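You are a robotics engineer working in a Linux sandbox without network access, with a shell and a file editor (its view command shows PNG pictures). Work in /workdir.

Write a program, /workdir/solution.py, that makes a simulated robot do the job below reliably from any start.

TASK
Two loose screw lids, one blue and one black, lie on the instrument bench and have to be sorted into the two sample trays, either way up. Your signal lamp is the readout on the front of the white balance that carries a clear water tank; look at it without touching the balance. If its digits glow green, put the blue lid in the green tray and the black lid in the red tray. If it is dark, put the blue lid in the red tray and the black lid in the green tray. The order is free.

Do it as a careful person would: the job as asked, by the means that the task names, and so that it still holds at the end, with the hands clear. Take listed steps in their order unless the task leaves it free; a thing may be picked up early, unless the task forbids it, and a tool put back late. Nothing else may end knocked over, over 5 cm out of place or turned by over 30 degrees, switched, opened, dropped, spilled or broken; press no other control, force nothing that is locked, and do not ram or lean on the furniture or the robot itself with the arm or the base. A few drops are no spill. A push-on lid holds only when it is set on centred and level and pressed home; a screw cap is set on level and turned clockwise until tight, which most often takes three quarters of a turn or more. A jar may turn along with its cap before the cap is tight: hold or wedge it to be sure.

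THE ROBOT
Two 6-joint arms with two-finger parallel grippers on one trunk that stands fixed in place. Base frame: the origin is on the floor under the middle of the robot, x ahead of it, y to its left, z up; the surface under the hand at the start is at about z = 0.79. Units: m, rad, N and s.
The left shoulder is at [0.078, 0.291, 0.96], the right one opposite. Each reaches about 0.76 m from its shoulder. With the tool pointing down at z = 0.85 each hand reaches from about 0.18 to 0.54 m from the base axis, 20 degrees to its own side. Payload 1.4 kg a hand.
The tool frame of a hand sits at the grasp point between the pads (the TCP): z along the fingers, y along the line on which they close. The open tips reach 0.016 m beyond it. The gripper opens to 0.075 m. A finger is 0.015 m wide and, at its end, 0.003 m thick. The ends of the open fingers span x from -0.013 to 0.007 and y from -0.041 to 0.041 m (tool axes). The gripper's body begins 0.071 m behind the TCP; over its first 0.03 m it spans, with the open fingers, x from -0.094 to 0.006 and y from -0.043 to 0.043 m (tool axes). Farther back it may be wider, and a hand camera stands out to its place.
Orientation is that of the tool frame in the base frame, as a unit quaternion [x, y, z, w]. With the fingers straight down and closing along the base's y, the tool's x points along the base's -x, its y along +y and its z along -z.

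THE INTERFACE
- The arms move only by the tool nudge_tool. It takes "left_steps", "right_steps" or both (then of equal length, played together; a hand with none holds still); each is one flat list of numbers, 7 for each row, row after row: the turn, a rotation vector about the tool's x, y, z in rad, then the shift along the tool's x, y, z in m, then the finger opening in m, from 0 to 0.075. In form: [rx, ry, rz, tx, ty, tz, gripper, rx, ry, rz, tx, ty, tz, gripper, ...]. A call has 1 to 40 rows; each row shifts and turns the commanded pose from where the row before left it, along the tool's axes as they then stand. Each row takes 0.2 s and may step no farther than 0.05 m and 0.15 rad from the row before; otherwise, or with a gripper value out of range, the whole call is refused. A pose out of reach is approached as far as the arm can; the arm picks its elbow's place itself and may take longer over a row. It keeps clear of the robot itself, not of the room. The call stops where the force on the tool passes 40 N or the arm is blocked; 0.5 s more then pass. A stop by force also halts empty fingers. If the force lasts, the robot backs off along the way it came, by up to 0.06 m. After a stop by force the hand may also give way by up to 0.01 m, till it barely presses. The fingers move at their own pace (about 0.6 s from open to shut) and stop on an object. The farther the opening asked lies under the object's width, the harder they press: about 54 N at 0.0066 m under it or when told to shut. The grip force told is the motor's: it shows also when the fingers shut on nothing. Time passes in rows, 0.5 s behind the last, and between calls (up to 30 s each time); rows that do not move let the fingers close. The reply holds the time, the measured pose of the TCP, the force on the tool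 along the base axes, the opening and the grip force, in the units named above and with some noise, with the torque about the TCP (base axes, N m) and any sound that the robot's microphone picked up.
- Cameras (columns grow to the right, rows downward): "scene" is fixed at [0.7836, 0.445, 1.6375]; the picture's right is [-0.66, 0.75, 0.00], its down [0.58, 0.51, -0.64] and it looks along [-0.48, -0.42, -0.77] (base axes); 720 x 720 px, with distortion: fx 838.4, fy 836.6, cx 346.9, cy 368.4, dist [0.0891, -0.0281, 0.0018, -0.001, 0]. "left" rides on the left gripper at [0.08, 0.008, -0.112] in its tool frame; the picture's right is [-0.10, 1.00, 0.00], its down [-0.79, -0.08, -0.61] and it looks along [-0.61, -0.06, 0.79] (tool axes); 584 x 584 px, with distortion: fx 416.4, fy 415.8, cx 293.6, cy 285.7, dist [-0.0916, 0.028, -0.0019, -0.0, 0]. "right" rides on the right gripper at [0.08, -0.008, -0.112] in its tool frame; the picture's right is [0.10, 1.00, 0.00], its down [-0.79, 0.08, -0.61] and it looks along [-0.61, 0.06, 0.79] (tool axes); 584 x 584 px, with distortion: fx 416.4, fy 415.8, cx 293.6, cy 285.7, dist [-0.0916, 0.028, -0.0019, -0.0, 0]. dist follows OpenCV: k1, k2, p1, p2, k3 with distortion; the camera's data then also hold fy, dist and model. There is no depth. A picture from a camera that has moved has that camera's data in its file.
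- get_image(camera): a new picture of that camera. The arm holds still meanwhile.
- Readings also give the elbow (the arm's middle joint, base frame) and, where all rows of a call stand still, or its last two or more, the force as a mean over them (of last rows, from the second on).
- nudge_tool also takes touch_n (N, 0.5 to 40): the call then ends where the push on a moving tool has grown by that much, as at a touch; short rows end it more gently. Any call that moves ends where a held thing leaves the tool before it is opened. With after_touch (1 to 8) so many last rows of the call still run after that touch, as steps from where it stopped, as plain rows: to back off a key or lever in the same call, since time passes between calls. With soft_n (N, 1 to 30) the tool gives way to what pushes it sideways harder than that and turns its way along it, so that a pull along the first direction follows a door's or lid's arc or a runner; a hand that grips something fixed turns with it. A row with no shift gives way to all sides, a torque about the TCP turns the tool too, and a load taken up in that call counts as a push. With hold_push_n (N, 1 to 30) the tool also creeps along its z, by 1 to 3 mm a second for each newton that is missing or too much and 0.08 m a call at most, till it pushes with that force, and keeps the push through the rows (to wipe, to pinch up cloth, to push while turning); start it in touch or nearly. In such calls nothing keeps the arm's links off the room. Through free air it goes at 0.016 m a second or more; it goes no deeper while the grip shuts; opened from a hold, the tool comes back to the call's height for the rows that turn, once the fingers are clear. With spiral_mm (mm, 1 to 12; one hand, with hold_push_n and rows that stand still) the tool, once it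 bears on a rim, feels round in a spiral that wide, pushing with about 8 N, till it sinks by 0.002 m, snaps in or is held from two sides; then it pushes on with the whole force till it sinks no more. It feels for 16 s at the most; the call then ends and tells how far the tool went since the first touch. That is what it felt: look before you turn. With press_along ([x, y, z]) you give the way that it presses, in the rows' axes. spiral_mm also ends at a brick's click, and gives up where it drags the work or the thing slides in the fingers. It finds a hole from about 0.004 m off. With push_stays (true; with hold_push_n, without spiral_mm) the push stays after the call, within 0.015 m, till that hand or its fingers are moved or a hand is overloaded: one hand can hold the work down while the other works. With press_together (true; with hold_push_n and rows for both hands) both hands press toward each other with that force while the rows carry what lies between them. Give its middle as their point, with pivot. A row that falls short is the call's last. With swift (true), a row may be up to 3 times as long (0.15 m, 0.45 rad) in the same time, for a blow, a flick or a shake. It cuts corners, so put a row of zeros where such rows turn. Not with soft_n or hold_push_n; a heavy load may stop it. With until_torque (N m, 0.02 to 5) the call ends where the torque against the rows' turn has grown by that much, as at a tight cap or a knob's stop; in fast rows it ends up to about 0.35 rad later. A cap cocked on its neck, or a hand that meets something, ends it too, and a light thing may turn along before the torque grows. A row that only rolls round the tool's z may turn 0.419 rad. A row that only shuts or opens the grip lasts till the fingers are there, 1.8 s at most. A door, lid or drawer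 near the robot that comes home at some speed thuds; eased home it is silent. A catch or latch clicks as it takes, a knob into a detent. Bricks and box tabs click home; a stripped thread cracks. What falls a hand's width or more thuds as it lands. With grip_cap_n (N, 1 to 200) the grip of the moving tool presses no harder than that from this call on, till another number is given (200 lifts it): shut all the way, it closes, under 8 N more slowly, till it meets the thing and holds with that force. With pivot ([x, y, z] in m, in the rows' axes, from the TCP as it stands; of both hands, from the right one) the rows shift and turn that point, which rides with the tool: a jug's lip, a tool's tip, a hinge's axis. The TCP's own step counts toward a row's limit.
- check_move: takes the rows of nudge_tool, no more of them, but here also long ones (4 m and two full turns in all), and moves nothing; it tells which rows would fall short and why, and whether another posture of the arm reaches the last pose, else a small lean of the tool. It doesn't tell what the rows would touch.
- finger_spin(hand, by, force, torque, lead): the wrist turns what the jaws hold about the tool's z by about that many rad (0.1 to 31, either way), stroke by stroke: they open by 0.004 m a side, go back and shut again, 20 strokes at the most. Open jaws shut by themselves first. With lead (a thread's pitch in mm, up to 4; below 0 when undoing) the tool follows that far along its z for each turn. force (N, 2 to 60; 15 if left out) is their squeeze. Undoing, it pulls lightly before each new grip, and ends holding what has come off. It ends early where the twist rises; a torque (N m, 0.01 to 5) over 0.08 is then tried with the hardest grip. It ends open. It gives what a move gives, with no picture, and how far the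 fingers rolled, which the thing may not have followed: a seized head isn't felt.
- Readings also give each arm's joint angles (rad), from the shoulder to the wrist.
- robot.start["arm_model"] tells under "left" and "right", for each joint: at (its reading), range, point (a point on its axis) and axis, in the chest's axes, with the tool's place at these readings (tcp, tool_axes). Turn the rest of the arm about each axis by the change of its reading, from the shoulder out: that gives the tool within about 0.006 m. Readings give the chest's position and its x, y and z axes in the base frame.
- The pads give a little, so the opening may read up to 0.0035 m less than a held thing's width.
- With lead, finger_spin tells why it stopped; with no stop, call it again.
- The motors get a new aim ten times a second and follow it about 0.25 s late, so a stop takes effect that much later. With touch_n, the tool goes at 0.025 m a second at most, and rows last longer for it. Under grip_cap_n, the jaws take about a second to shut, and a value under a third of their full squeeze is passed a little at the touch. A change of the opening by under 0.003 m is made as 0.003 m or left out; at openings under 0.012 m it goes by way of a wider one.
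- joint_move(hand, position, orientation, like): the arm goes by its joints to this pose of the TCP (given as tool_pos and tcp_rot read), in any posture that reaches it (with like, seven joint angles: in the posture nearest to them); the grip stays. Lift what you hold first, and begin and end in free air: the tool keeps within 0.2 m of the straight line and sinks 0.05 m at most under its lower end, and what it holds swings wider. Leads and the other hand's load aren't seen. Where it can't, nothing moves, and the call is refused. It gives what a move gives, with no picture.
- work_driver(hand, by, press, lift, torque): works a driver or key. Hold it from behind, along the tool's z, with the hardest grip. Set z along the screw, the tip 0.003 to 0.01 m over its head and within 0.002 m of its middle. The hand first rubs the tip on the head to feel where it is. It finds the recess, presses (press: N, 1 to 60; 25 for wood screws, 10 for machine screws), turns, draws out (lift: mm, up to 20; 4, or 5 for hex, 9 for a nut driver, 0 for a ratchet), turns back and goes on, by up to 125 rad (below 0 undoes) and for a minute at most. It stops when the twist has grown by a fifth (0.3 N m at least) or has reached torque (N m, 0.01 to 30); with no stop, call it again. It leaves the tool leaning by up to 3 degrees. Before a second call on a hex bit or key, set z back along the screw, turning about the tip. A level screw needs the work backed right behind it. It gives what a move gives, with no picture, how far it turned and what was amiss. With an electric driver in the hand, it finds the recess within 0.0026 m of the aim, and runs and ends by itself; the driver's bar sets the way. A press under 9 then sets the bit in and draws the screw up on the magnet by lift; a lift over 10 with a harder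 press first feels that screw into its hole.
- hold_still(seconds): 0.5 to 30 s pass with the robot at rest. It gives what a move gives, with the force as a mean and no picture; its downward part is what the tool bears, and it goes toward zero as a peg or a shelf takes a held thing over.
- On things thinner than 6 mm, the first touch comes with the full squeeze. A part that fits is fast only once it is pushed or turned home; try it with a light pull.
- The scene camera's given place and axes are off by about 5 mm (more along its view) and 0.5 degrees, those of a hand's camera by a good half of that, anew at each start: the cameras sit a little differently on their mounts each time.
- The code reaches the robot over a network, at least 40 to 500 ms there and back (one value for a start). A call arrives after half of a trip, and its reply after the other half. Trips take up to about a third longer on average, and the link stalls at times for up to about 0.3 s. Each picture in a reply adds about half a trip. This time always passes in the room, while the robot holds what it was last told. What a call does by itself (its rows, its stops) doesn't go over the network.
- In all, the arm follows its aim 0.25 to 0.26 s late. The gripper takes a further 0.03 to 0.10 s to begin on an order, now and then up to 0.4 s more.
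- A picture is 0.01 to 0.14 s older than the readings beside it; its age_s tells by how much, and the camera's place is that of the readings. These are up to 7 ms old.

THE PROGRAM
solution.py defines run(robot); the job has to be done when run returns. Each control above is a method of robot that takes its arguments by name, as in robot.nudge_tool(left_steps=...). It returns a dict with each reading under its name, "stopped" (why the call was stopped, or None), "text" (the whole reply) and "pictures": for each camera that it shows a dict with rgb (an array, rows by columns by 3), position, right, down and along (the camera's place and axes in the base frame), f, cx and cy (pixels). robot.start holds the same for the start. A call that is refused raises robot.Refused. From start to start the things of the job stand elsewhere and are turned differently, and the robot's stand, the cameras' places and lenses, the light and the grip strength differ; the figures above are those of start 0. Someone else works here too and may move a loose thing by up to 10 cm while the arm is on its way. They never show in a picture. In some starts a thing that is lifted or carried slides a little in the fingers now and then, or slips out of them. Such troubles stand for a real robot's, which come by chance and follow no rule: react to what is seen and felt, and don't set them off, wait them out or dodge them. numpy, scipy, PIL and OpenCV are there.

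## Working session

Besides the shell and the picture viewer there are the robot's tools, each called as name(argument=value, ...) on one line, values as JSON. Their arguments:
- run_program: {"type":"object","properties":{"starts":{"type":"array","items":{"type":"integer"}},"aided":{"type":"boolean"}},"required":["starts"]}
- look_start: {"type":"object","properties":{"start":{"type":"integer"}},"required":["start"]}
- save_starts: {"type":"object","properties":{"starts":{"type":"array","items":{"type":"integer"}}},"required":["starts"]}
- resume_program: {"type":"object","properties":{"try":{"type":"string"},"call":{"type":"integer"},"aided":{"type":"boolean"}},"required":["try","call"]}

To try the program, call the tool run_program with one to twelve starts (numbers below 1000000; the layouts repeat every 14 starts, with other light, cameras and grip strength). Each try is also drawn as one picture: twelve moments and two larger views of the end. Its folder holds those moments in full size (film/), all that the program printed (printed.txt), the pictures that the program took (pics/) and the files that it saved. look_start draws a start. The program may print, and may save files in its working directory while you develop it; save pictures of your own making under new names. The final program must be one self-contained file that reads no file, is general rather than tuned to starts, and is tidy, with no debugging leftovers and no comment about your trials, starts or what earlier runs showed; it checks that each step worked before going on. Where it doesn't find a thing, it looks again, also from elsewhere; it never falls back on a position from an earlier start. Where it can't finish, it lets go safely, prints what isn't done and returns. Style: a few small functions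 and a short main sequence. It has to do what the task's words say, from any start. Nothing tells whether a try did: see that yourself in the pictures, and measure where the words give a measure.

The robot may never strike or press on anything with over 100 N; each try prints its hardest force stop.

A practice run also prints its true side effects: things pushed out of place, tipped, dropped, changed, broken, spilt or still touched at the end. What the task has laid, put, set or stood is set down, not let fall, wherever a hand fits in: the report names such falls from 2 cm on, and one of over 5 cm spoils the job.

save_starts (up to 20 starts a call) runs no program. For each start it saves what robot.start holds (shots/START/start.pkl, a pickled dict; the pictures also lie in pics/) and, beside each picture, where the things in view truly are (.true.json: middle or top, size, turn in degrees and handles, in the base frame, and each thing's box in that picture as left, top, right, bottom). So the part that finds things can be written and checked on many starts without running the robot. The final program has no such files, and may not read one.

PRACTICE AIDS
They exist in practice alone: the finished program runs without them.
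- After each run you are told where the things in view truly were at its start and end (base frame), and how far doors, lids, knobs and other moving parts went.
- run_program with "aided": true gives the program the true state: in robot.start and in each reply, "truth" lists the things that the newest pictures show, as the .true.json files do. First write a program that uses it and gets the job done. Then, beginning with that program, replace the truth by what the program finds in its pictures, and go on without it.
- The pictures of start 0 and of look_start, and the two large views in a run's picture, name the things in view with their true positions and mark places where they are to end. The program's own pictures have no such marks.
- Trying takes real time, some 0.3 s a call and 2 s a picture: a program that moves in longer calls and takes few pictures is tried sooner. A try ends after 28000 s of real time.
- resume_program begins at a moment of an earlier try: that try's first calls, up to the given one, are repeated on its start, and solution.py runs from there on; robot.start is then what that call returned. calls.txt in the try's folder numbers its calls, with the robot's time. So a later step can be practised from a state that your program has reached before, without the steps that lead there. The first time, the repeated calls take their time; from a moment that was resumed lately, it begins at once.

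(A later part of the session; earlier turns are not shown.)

run_program(starts=[10,15,18,25,30,35], aided=true)

```text
start 10: the program ran to its end; ended at 138 s after 78 calls; force stops 0; side effects: none; picture: runs/009_start10/film.png
truly, at the start (base frame, m): cap middle [0.4, -0.17, 0.803], turned -90.0 degrees; tray pass top [0.585, -0.085, 0.794], turned -115.0 degrees; lid middle [0.39, -0.04, 0.798], turned -90.0 degrees; tray hold top [0.37, 0.152, 0.794], turned 43.0 degrees; sample tray middle [0.37, 0.152, 0.807], turned 43.0 degrees; density balance power button middle [0.536, -0.362, 0.839], slid to -0.0 (shut 0.0, open 0.003); density balance zero button middle [0.536, -0.388, 0.839], slid to -0.0 (shut 0.0, open 0.003); hard rubber durometer power button middle [0.55, 0.382, 0.837], slid to -0.0 (shut 0.0, open 0.003); density balance enter button middle [0.536, -0.418, 0.839], slid to -0.0 (shut 0.0, open 0.003); sample tray middle [0.585, -0.085, 0.807], turned -115.0 degrees; fifth instrument bench drawer middle [0.421, 0.045, 0.619], slid to 0.0 (shut 0.0, open 0.36); gauge block middle [0.68, 0.19, 0.795], turned -90.0 degrees; cleaner bottle middle [0.684, 0.281, 0.874], turned 22.0 degrees; water tank middle [0.66, -0.34, 0.897], turned -90.0 degrees; hard rubber durometer middle [0.6, 0.44, 0.955], turned -90.0 degrees; density balance middle [0.645, -0.34, 0.893], turned -90.0 degrees
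truly, at the end (base frame, m): cap middle [0.583, -0.094, 0.807], turned -85.0 degrees; tray pass top [0.585, -0.085, 0.794], turned -115.0 degrees; lid middle [0.367, 0.151, 0.802], turned -73.0 degrees; tray hold top [0.37, 0.152, 0.794], turned 43.0 degrees; sample tray middle [0.37, 0.152, 0.807], turned 43.0 degrees; density balance power button middle [0.536, -0.362, 0.839], slid to -0.0 (shut 0.0, open 0.003); density balance zero button middle [0.536, -0.388, 0.839], slid to -0.0 (shut 0.0, open 0.003); hard rubber durometer lever middle [0.586, 0.38, 1.097], turned to 0.5 degrees (shut 0.0, open 70.0); density balance enter button middle [0.536, -0.418, 0.839], slid to -0.0 (shut 0.0, open 0.003); hard rubber durometer head middle [0.565, 0.44, 1.13], slid to 0.0003 (shut 0.0, open 0.036); hard rubber durometer power button middle [0.55, 0.382, 0.837], slid to -0.0 (shut 0.0, open 0.003); hard rubber durometer middle [0.6, 0.44, 0.955], turned -90.0 degrees; water tank middle [0.66, -0.34, 0.897], turned -90.0 degrees; sixth instrument bench drawer middle [0.421, -0.365, 0.619], slid to 0.0 (shut 0.0, open 0.36); density balance middle [0.645, -0.34, 0.893], turned -90.0 degrees; sample tray middle [0.585, -0.085, 0.807], turned -115.0 degrees
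truly, parts that move: density balance power button slides from 0 (shut) to 3 (open) mm: -0 at the start, -0 to -0 on the way, -0 at the end; density balance zero button slides from 0 (shut) to 3 (open) mm: -0 at the start, -0 to -0 on the way, -0 at the end; hard rubber durometer power button slides from 0 (shut) to 3 (open) mm: -0 at the start, -0 to -0 on the way, -0 at the end; density balance enter button slides from 0 (shut) to 3 (open) mm: -0 at the start, -0 to -0 on the way, -0 at the end; fifth instrument bench drawer slides from 0 (shut) to 360 (open) mm: 0 at the start, 0 to 0 on the way, 0 at the end; sixth instrument bench drawer slides from 0 (shut) to 360 (open) mm: 0 at the start, 0 to 0 on the way, 0 at the end; hard rubber durometer lever turns from 0 (shut) to 70 (open) degrees: 0.5 at the start, 0.5 to 0.5 on the way, 0.5 at the end; hard rubber durometer head slides from 0 (shut) to 36 (open) mm: 0.3 at the start, 0.3 to 0.3 on the way, 0.3 at the end
The readout glows.
The blue lid is in the green tray.
The black lid is in the red tray.

start 15: the program ran to its end; ended at 128 s after 72 calls; force stops 0; side effects: none; picture: runs/009_start15/film.png
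truly, at the start (base frame, m): cap middle [0.35, -0.12, 0.803], turned -90.0 degrees; tray pass top [0.581, -0.082, 0.794], turned 166.0 degrees; lid middle [0.34, 0.01, 0.798], turned -90.0 degrees; tray hold top [0.477, 0.125, 0.794], turned 117.0 degrees; sample tray middle [0.477, 0.125, 0.807], turned 117.0 degrees; cleaner bottle middle [0.435, 0.31, 0.874], turned 108.0 degrees; density balance power button middle [0.486, -0.312, 0.839], slid to -0.0 (shut 0.0, open 0.003); density balance zero button middle [0.486, -0.338, 0.839], slid to -0.0 (shut 0.0, open 0.003); density balance enter button middle [0.486, -0.368, 0.839], slid to -0.0 (shut 0.0, open 0.003); sample tray middle [0.581, -0.082, 0.807], turned 166.0 degrees; water tank middle [0.61, -0.29, 0.897], turned -90.0 degrees; density balance middle [0.595, -0.29, 0.893], turned -90.0 degrees; gauge block middle [0.63, 0.24, 0.795], turned -90.0 degrees; hard rubber durometer power button middle [0.5, 0.432, 0.837], slid to -0.0 (shut 0.0, open 0.003); hard rubber durometer lever middle [0.536, 0.43, 1.097], turned to 0.5 degrees (shut 0.0, open 70.0); hard rubber durometer head middle [0.515, 0.49, 1.13], slid to 0.0003 (shut 0.0, open 0.036)
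truly, at the end (base frame, m): cap middle [0.568, -0.07, 0.807], turned -107.0 degrees; tray pass top [0.58, -0.075, 0.794], turned 166.0 degrees; lid middle [0.474, 0.132, 0.802], turned -52.0 degrees; tray hold top [0.482, 0.13, 0.794], turned 117.0 degrees; cleaner bottle middle [0.435, 0.31, 0.874], turned 108.0 degrees; density balance power button middle [0.486, -0.312, 0.839], slid to -0.0 (shut 0.0, open 0.003); density balance zero button middle [0.486, -0.338, 0.839], slid to -0.0 (shut 0.0, open 0.003); density balance enter button middle [0.486, -0.368, 0.839], slid to -0.0 (shut 0.0, open 0.003); hard rubber durometer lever middle [0.536, 0.43, 1.097], turned to 0.5 degrees (shut 0.0, open 70.0); hard rubber durometer power button middle [0.5, 0.432, 0.837], slid to -0.0 (shut 0.0, open 0.003); hard rubber durometer head middle [0.515, 0.49, 1.13], slid to 0.0003 (shut 0.0, open 0.036); sample tray middle [0.482, 0.13, 0.807], turned 117.0 degrees; water tank middle [0.61, -0.29, 0.897], turned -90.0 degrees; hard rubber durometer middle [0.55, 0.49, 0.955], turned -90.0 degrees; density balance middle [0.595, -0.29, 0.893], turned -90.0 degrees; sixth instrument bench drawer middle [0.371, -0.315, 0.619], slid to 0.0 (shut 0.0, open 0.36)
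truly, parts that move: density balance power button slides from 0 (shut) to 3 (open) mm: -0 at the start, -0 to -0 on the way, -0 at the end; density balance zero button slides from 0 (shut) to 3 (open) mm: -0 at the start, -0 to -0 on the way, -0 at the end; density balance enter button slides from 0 (shut) to 3 (open) mm: -0 at the start, -0 to -0 on the way, -0 at the end; hard rubber durometer power button slides from 0 (shut) to 3 (open) mm: -0 at the start, -0 to -0 on the way, -0 at the end; hard rubber durometer lever turns from 0 (shut) to 70 (open) degrees: 0.5 at the start, 0.5 to 0.5 on the way, 0.5 at the end; hard rubber durometer head slides from 0 (shut) to 36 (open) mm: 0.3 at the start, 0.3 to 0.3 on the way, 0.3 at the end; sixth instrument bench drawer slides from 0 (shut) to 360 (open) mm: 0 at the start, 0 to 0 on the way, 0 at the end; fifth instrument bench drawer slides from 0 (shut) to 360 (open) mm: 0 at the start, 0 to 0 on the way, 0 at the end
The readout glows.
The blue lid is in the green tray.
The black lid is in the red tray.

start 18: the program ran to its end; ended at 107 s after 76 calls; force stops 1, the hardest at 40 N; side effects: none; picture: runs/009_start18/film.png
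truly, at the start (base frame, m): cap middle [0.35, -0.17, 0.803], turned -90.0 degrees; tray pass top [0.643, -0.047, 0.794], turned -57.0 degrees; lid middle [0.34, -0.04, 0.798], turned -90.0 degrees; tray hold top [0.356, 0.234, 0.794], turned 19.0 degrees; sample tray middle [0.356, 0.234, 0.807], turned 19.0 degrees; density balance power button middle [0.486, -0.362, 0.839], slid to -0.0 (shut 0.0, open 0.003); hard rubber durometer lever middle [0.536, 0.38, 1.097], turned to 0.5 degrees (shut 0.0, open 70.0); density balance zero button middle [0.486, -0.388, 0.839], slid to -0.0 (shut 0.0, open 0.003); hard rubber durometer power button middle [0.5, 0.382, 0.837], slid to -0.0 (shut 0.0, open 0.003); density balance enter button middle [0.486, -0.418, 0.839], slid to -0.0 (shut 0.0, open 0.003); hard rubber durometer head middle [0.515, 0.44, 1.13], slid to 0.0003 (shut 0.0, open 0.036); sample tray middle [0.643, -0.047, 0.807], turned -57.0 degrees; water tank middle [0.61, -0.34, 0.897], turned -90.0 degrees; density balance middle [0.595, -0.34, 0.893], turned -90.0 degrees; cleaner bottle middle [0.628, 0.3, 0.874], turned 9.0 degrees; gauge block middle [0.63, 0.19, 0.795], turned -90.0 degrees
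truly, at the end (base frame, m): cap middle [0.638, -0.046, 0.807], turned -85.0 degrees; tray pass top [0.643, -0.047, 0.794], turned -57.0 degrees; lid middle [0.351, 0.229, 0.802], turned -68.0 degrees; tray hold top [0.357, 0.227, 0.794], turned 19.0 degrees; sample tray middle [0.357, 0.227, 0.807], turned 19.0 degrees; hard rubber durometer lever middle [0.536, 0.38, 1.097], turned to 0.5 degrees (shut 0.0, open 70.0); density balance power button middle [0.486, -0.362, 0.839], slid to -0.0 (shut 0.0, open 0.003); density balance zero button middle [0.486, -0.388, 0.839], slid to -0.0 (shut 0.0, open 0.003); hard rubber durometer head middle [0.515, 0.44, 1.13], slid to 0.0003 (shut 0.0, open 0.036); density balance enter button middle [0.486, -0.418, 0.839], slid to -0.0 (shut 0.0, open 0.003); hard rubber durometer power button middle [0.5, 0.382, 0.837], slid to -0.0 (shut 0.0, open 0.003); hard rubber durometer middle [0.55, 0.44, 0.955], turned -90.0 degrees; water tank middle [0.61, -0.34, 0.897], turned -90.0 degrees; density balance middle [0.595, -0.34, 0.893], turned -90.0 degrees; cleaner bottle middle [0.628, 0.3, 0.874], turned 9.0 degrees; gauge block middle [0.63, 0.19, 0.795], turned -90.0 degrees
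truly, parts that move: density balance power button slides from 0 (shut) to 3 (open) mm: -0 at the start, -0 to -0 on the way, -0 at the end; hard rubber durometer lever turns from 0 (shut) to 70 (open) degrees: 0.5 at the start, 0.5 to 0.5 on the way, 0.5 at the end; density balance zero button slides from 0 (shut) to 3 (open) mm: -0 at the start, -0 to -0 on the way, -0 at the end; hard rubber durometer power button slides from 0 (shut) to 3 (open) mm: -0 at the start, -0 to -0 on the way, -0 at the end; density balance enter button slides from 0 (shut) to 3 (open) mm: -0 at the start, -0 to -0 on the way, -0 at the end; hard rubber durometer head slides from 0 (shut) to 36 (open) mm: 0.3 at the start, 0.3 to 0.3 on the way, 0.3 at the end; fifth instrument bench drawer slides from 0 (shut) to 360 (open) mm: 0 at the start, 0 to 0 on the way, 0 at the end
The readout glows.
The blue lid is in the green tray.
The black lid is in the red tray.

start 25: the program ran to its end; ended at 536 s after 357 calls; force stops 0; side effects: none; picture: runs/009_start25/film.png
truly, at the start (base frame, m): cap middle [0.4, -0.12, 0.803], turned -90.0 degrees; tray pass top [0.694, 0.005, 0.794], turned -10.0 degrees; lid middle [0.39, 0.01, 0.798], turned -90.0 degrees; tray hold top [0.53, 0.182, 0.794], turned -5.0 degrees; density balance power button middle [0.536, -0.312, 0.839], slid to -0.0 (shut 0.0, open 0.003); density balance zero button middle [0.536, -0.338, 0.839], slid to -0.0 (shut 0.0, open 0.003); sample tray middle [0.53, 0.182, 0.807], turned -5.0 degrees; density balance enter button middle [0.536, -0.368, 0.839], slid to -0.0 (shut 0.0, open 0.003); cleaner bottle middle [0.521, 0.327, 0.874], turned 27.0 degrees; water tank middle [0.66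, -0.29, 0.897], turned -90.0 degrees; density balance middle [0.645, -0.29, 0.893], turned -90.0 degrees; fifth instrument bench drawer middle [0.421, 0.095, 0.619], slid to 0.0 (shut 0.0, open 0.36); sixth instrument bench drawer middle [0.421, -0.315, 0.619], slid to 0.0 (shut 0.0, open 0.36); sample tray middle [0.694, 0.005, 0.807], turned -10.0 degrees
truly, at the end (base frame, m): cap middle [0.678, 0.004, 0.807], turned -47.0 degrees; tray pass top [0.697, 0.003, 0.794], turned -10.0 degrees; lid middle [0.532, 0.199, 0.802], turned -59.0 degrees; tray hold top [0.529, 0.193, 0.794], turned -7.0 degrees; cleaner bottle middle [0.519, 0.327, 0.874], turned 25.0 degrees; density balance power button middle [0.536, -0.312, 0.839], slid to -0.0 (shut 0.0, open 0.003); density balance zero button middle [0.536, -0.338, 0.839], slid to -0.0 (shut 0.0, open 0.003); density balance enter button middle [0.536, -0.368, 0.839], slid to -0.0 (shut 0.0, open 0.003); hard rubber durometer lever middle [0.586, 0.43, 1.097], turned to 0.5 degrees (shut 0.0, open 70.0); hard rubber durometer power button middle [0.55, 0.432, 0.837], slid to -0.0 (shut 0.0, open 0.003); sample tray middle [0.529, 0.193, 0.807], turned -7.0 degrees; hard rubber durometer head middle [0.565, 0.49, 1.13], slid to 0.0003 (shut 0.0, open 0.036); hard rubber durometer middle [0.6, 0.49, 0.955], turned -90.0 degrees; water tank middle [0.66, -0.29, 0.897], turned -90.0 degrees; hard rubber durometer zero button middle [0.55, 0.548, 0.838], slid to -0.0 (shut 0.0, open 0.003); density balance middle [0.645, -0.29, 0.893], turned -90.0 degrees
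truly, parts that move: density balance power button slides from 0 (shut) to 3 (open) mm: -0 at the start, -0 to -0 on the way, -0 at the end; density balance zero button slides from 0 (shut) to 3 (open) mm: -0 at the start, -0 to -0 on the way, -0 at the end; density balance enter button slides from 0 (shut) to 3 (open) mm: -0 at the start, -0 to -0 on the way, -0 at the end; fifth instrument bench drawer slides from 0 (shut) to 360 (open) mm: 0 at the start, 0 to 0 on the way, 0 at the end; sixth instrument bench drawer slides from 0 (shut) to 360 (open) mm: 0 at the start, 0 to 0 on the way, 0 at the end; hard rubber durometer power button slides from 0 (shut) to 3 (open) mm: -0 at the start, -0 to -0 on the way, -0 at the end; hard rubber durometer head slides from 0 (shut) to 36 (open) mm: 0.3 at the start, 0.3 to 0.3 on the way, 0.3 at the end; hard rubber durometer zero button slides from 0 (shut) to 3 (open) mm: -0 at the start, -0 to -0 on the way, -0 at the end
The readout glows.
Trying again: could not get the fingers round the black lid
Trying again: the black lid is not where it was seen
Trying again: the black lid is not where it was seen
Trying again: the black lid is not where it was seen
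Trying again: the black lid is not where it was seen
Trying again: could not find the black lid
Trying again: could not get the fingers round the black lid
Trying again: the black lid is not where it was seen
Trying again: the black lid is not where it was seen
Trying again: could not get the fingers round the black lid
The blue lid is in the green tray.
Not done: the black lid is not in the red tray.

start 30: the program ran to its end; ended at 112 s after 70 calls; force stops 0; side effects: none; picture: runs/009_start30/film.png
truly, at the start (base frame, m): cap middle [0.4, -0.12, 0.803], turned -90.0 degrees; tray pass top [0.63, -0.035, 0.794], turned 100.0 degrees; lid middle [0.39, 0.01, 0.798], turned -90.0 degrees; tray hold top [0.363, 0.219, 0.794], turned 18.0 degrees; sample tray middle [0.363, 0.219, 0.807], turned 18.0 degrees; density balance enter button middle [0.536, -0.368, 0.839], slid to -0.0 (shut 0.0, open 0.003); density balance zero button middle [0.536, -0.338, 0.839], slid to -0.0 (shut 0.0, open 0.003); density balance power button middle [0.536, -0.312, 0.839], slid to -0.0 (shut 0.0, open 0.003); cleaner bottle middle [0.568, 0.335, 0.874], turned 146.0 degrees; fifth instrument bench drawer middle [0.421, 0.095, 0.619], slid to 0.0 (shut 0.0, open 0.36); hard rubber durometer power button middle [0.55, 0.432, 0.837], slid to -0.0 (shut 0.0, open 0.003); hard rubber durometer lever middle [0.586, 0.43, 1.097], turned to 0.5 degrees (shut 0.0, open 70.0); sixth instrument bench drawer middle [0.421, -0.315, 0.619], slid to 0.0 (shut 0.0, open 0.36); sample tray middle [0.63, -0.035, 0.807], turned 100.0 degrees; water tank middle [0.66, -0.29, 0.897], turned -90.0 degrees; gauge block middle [0.68, 0.24, 0.795], turned -90.0 degrees
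truly, at the end (base frame, m): cap middle [0.643, -0.018, 0.807], turned -59.0 degrees; tray pass top [0.631, -0.036, 0.794], turned 100.0 degrees; lid middle [0.363, 0.211, 0.802], turned -94.0 degrees; tray hold top [0.362, 0.214, 0.794], turned 18.0 degrees; sample tray middle [0.362, 0.214, 0.807], turned 18.0 degrees; density balance power button middle [0.536, -0.312, 0.839], slid to -0.0 (shut 0.0, open 0.003); density balance zero button middle [0.536, -0.338, 0.839], slid to -0.0 (shut 0.0, open 0.003); density balance enter button middle [0.536, -0.368, 0.839], slid to -0.0 (shut 0.0, open 0.003); cleaner bottle middle [0.568, 0.335, 0.874], turned 146.0 degrees; hard rubber durometer lever middle [0.586, 0.43, 1.097], turned to 0.5 degrees (shut 0.0, open 70.0); hard rubber durometer power button middle [0.55, 0.432, 0.837], slid to -0.0 (shut 0.0, open 0.003); hard rubber durometer head middle [0.565, 0.49, 1.13], slid to 0.0003 (shut 0.0, open 0.036); water tank middle [0.66, -0.29, 0.897], turned -90.0 degrees; hard rubber durometer middle [0.6, 0.49, 0.955], turned -90.0 degrees; density balance middle [0.645, -0.29, 0.893], turned -90.0 degrees; sixth instrument bench drawer middle [0.421, -0.315, 0.619], slid to 0.0 (shut 0.0, open 0.36)
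truly, parts that move: density balance enter button slides from 0 (shut) to 3 (open) mm: -0 at the start, -0 to -0 on the way, -0 at the end; density balance zero button slides from 0 (shut) to 3 (open) mm: -0 at the start, -0 to -0 on the way, -0 at the end; density balance power button slides from 0 (shut) to 3 (open) mm: -0 at the start, -0 to -0 on the way, -0 at the end; fifth instrument bench drawer slides from 0 (shut) to 360 (open) mm: 0 at the start, 0 to 0 on the way, 0 at the end; hard rubber durometer power button slides from 0 (shut) to 3 (open) mm: -0 at the start, -0 to -0 on the way, -0 at the end; hard rubber durometer lever turns from 0 (shut) to 70 (open) degrees: 0.5 at the start, 0.5 to 0.5 on the way, 0.5 at the end; sixth instrument bench drawer slides from 0 (shut) to 360 (open) mm: 0 at the start, 0 to 0 on the way, 0 at the end; hard rubber durometer head slides from 0 (shut) to 36 (open) mm: 0.3 at the start, 0.3 to 0.3 on the way, 0.3 at the end
The readout glows.
The blue lid is in the green tray.
The black lid is in the red tray.

start 35: the program ran to its end; ended at 130 s after 82 calls; force stops 0; side effects: none; picture: runs/009_start35/film.png
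truly, at the start (base frame, m): cap middle [0.4, -0.12, 0.803], turned -90.0 degrees; tray pass top [0.608, -0.078, 0.794], turned -16.0 degrees; lid middle [0.39, 0.01, 0.798], turned -90.0 degrees; tray hold top [0.5, 0.156, 0.794], turned -116.0 degrees; sample tray middle [0.5, 0.156, 0.807], turned -116.0 degrees; density balance power button middle [0.536, -0.312, 0.839], slid to -0.0 (shut 0.0, open 0.003); density balance zero button middle [0.536, -0.338, 0.839], slid to -0.0 (shut 0.0, open 0.003); density balance enter button middle [0.536, -0.368, 0.839], slid to -0.0 (shut 0.0, open 0.003); sample tray middle [0.608, -0.078, 0.807], turned -16.0 degrees; fifth instrument bench drawer middle [0.421, 0.095, 0.619], slid to 0.0 (shut 0.0, open 0.36); water tank middle [0.66, -0.29, 0.897], turned -90.0 degrees; cleaner bottle middle [0.61, 0.352, 0.874], turned -8.0 degrees; sixth instrument bench drawer middle [0.421, -0.315, 0.619], slid to 0.0 (shut 0.0, open 0.36); density balance middle [0.645, -0.29, 0.893], turned -90.0 degrees; gauge block middle [0.68, 0.24, 0.795], turned -90.0 degrees
truly, at the end (base frame, m): cap middle [0.591, -0.071, 0.807], turned -105.0 degrees; tray pass top [0.611, -0.077, 0.794], turned -17.0 degrees; lid middle [0.52, 0.162, 0.802], turned -65.0 degrees; tray hold top [0.503, 0.162, 0.794], turned -116.0 degrees; density balance power button middle [0.536, -0.312, 0.839], slid to -0.0 (shut 0.0, open 0.003); density balance zero button middle [0.536, -0.338, 0.839], slid to -0.0 (shut 0.0, open 0.003); density balance enter button middle [0.536, -0.368, 0.839], slid to -0.0 (shut 0.0, open 0.003); hard rubber durometer lever middle [0.586, 0.43, 1.097], turned to 0.5 degrees (shut 0.0, open 70.0); sample tray middle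 [0.503, 0.162, 0.807], turned -116.0 degrees; hard rubber durometer power button middle [0.55, 0.432, 0.837], slid to -0.0 (shut 0.0, open 0.003); hard rubber durometer head middle [0.565, 0.49, 1.13], slid to 0.0003 (shut 0.0, open 0.036); cleaner bottle middle [0.61, 0.352, 0.874], turned -8.0 degrees; water tank middle [0.66, -0.29, 0.897], turned -90.0 degrees; hard rubber durometer middle [0.6, 0.49, 0.955], turned -90.0 degrees; sixth instrument bench drawer middle [0.421, -0.315, 0.619], slid to 0.0 (shut 0.0, open 0.36); density balance middle [0.645, -0.29, 0.893], turned -90.0 degrees
truly, parts that move: density balance power button slides from 0 (shut) to 3 (open) mm: -0 at the start, -0 to -0 on the way, -0 at the end; density balance zero button slides from 0 (shut) to 3 (open) mm: -0 at the start, -0 to -0 on the way, -0 at the end; density balance enter button slides from 0 (shut) to 3 (open) mm: -0 at the start, -0 to -0 on the way, -0 at the end; fifth instrument bench drawer slides from 0 (shut) to 360 (open) mm: 0 at the start, 0 to 0 on the way, 0 at the end; sixth instrument bench drawer slides from 0 (shut) to 360 (open) mm: 0 at the start, 0 to 0 on the way, 0 at the end; hard rubber durometer lever turns from 0 (shut) to 70 (open) degrees: 0.5 at the start, 0.5 to 0.5 on the way, 0.5 at the end; hard rubber durometer power button slides from 0 (shut) to 3 (open) mm: -0 at the start, -0 to -0 on the way, -0 at the end; hard rubber durometer head slides from 0 (shut) to 36 (open) mm: 0.3 at the start, 0.3 to 0.3 on the way, 0.3 at the end
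The readout glows.
The blue lid is in the green tray.
The black lid is in the red tray.
```

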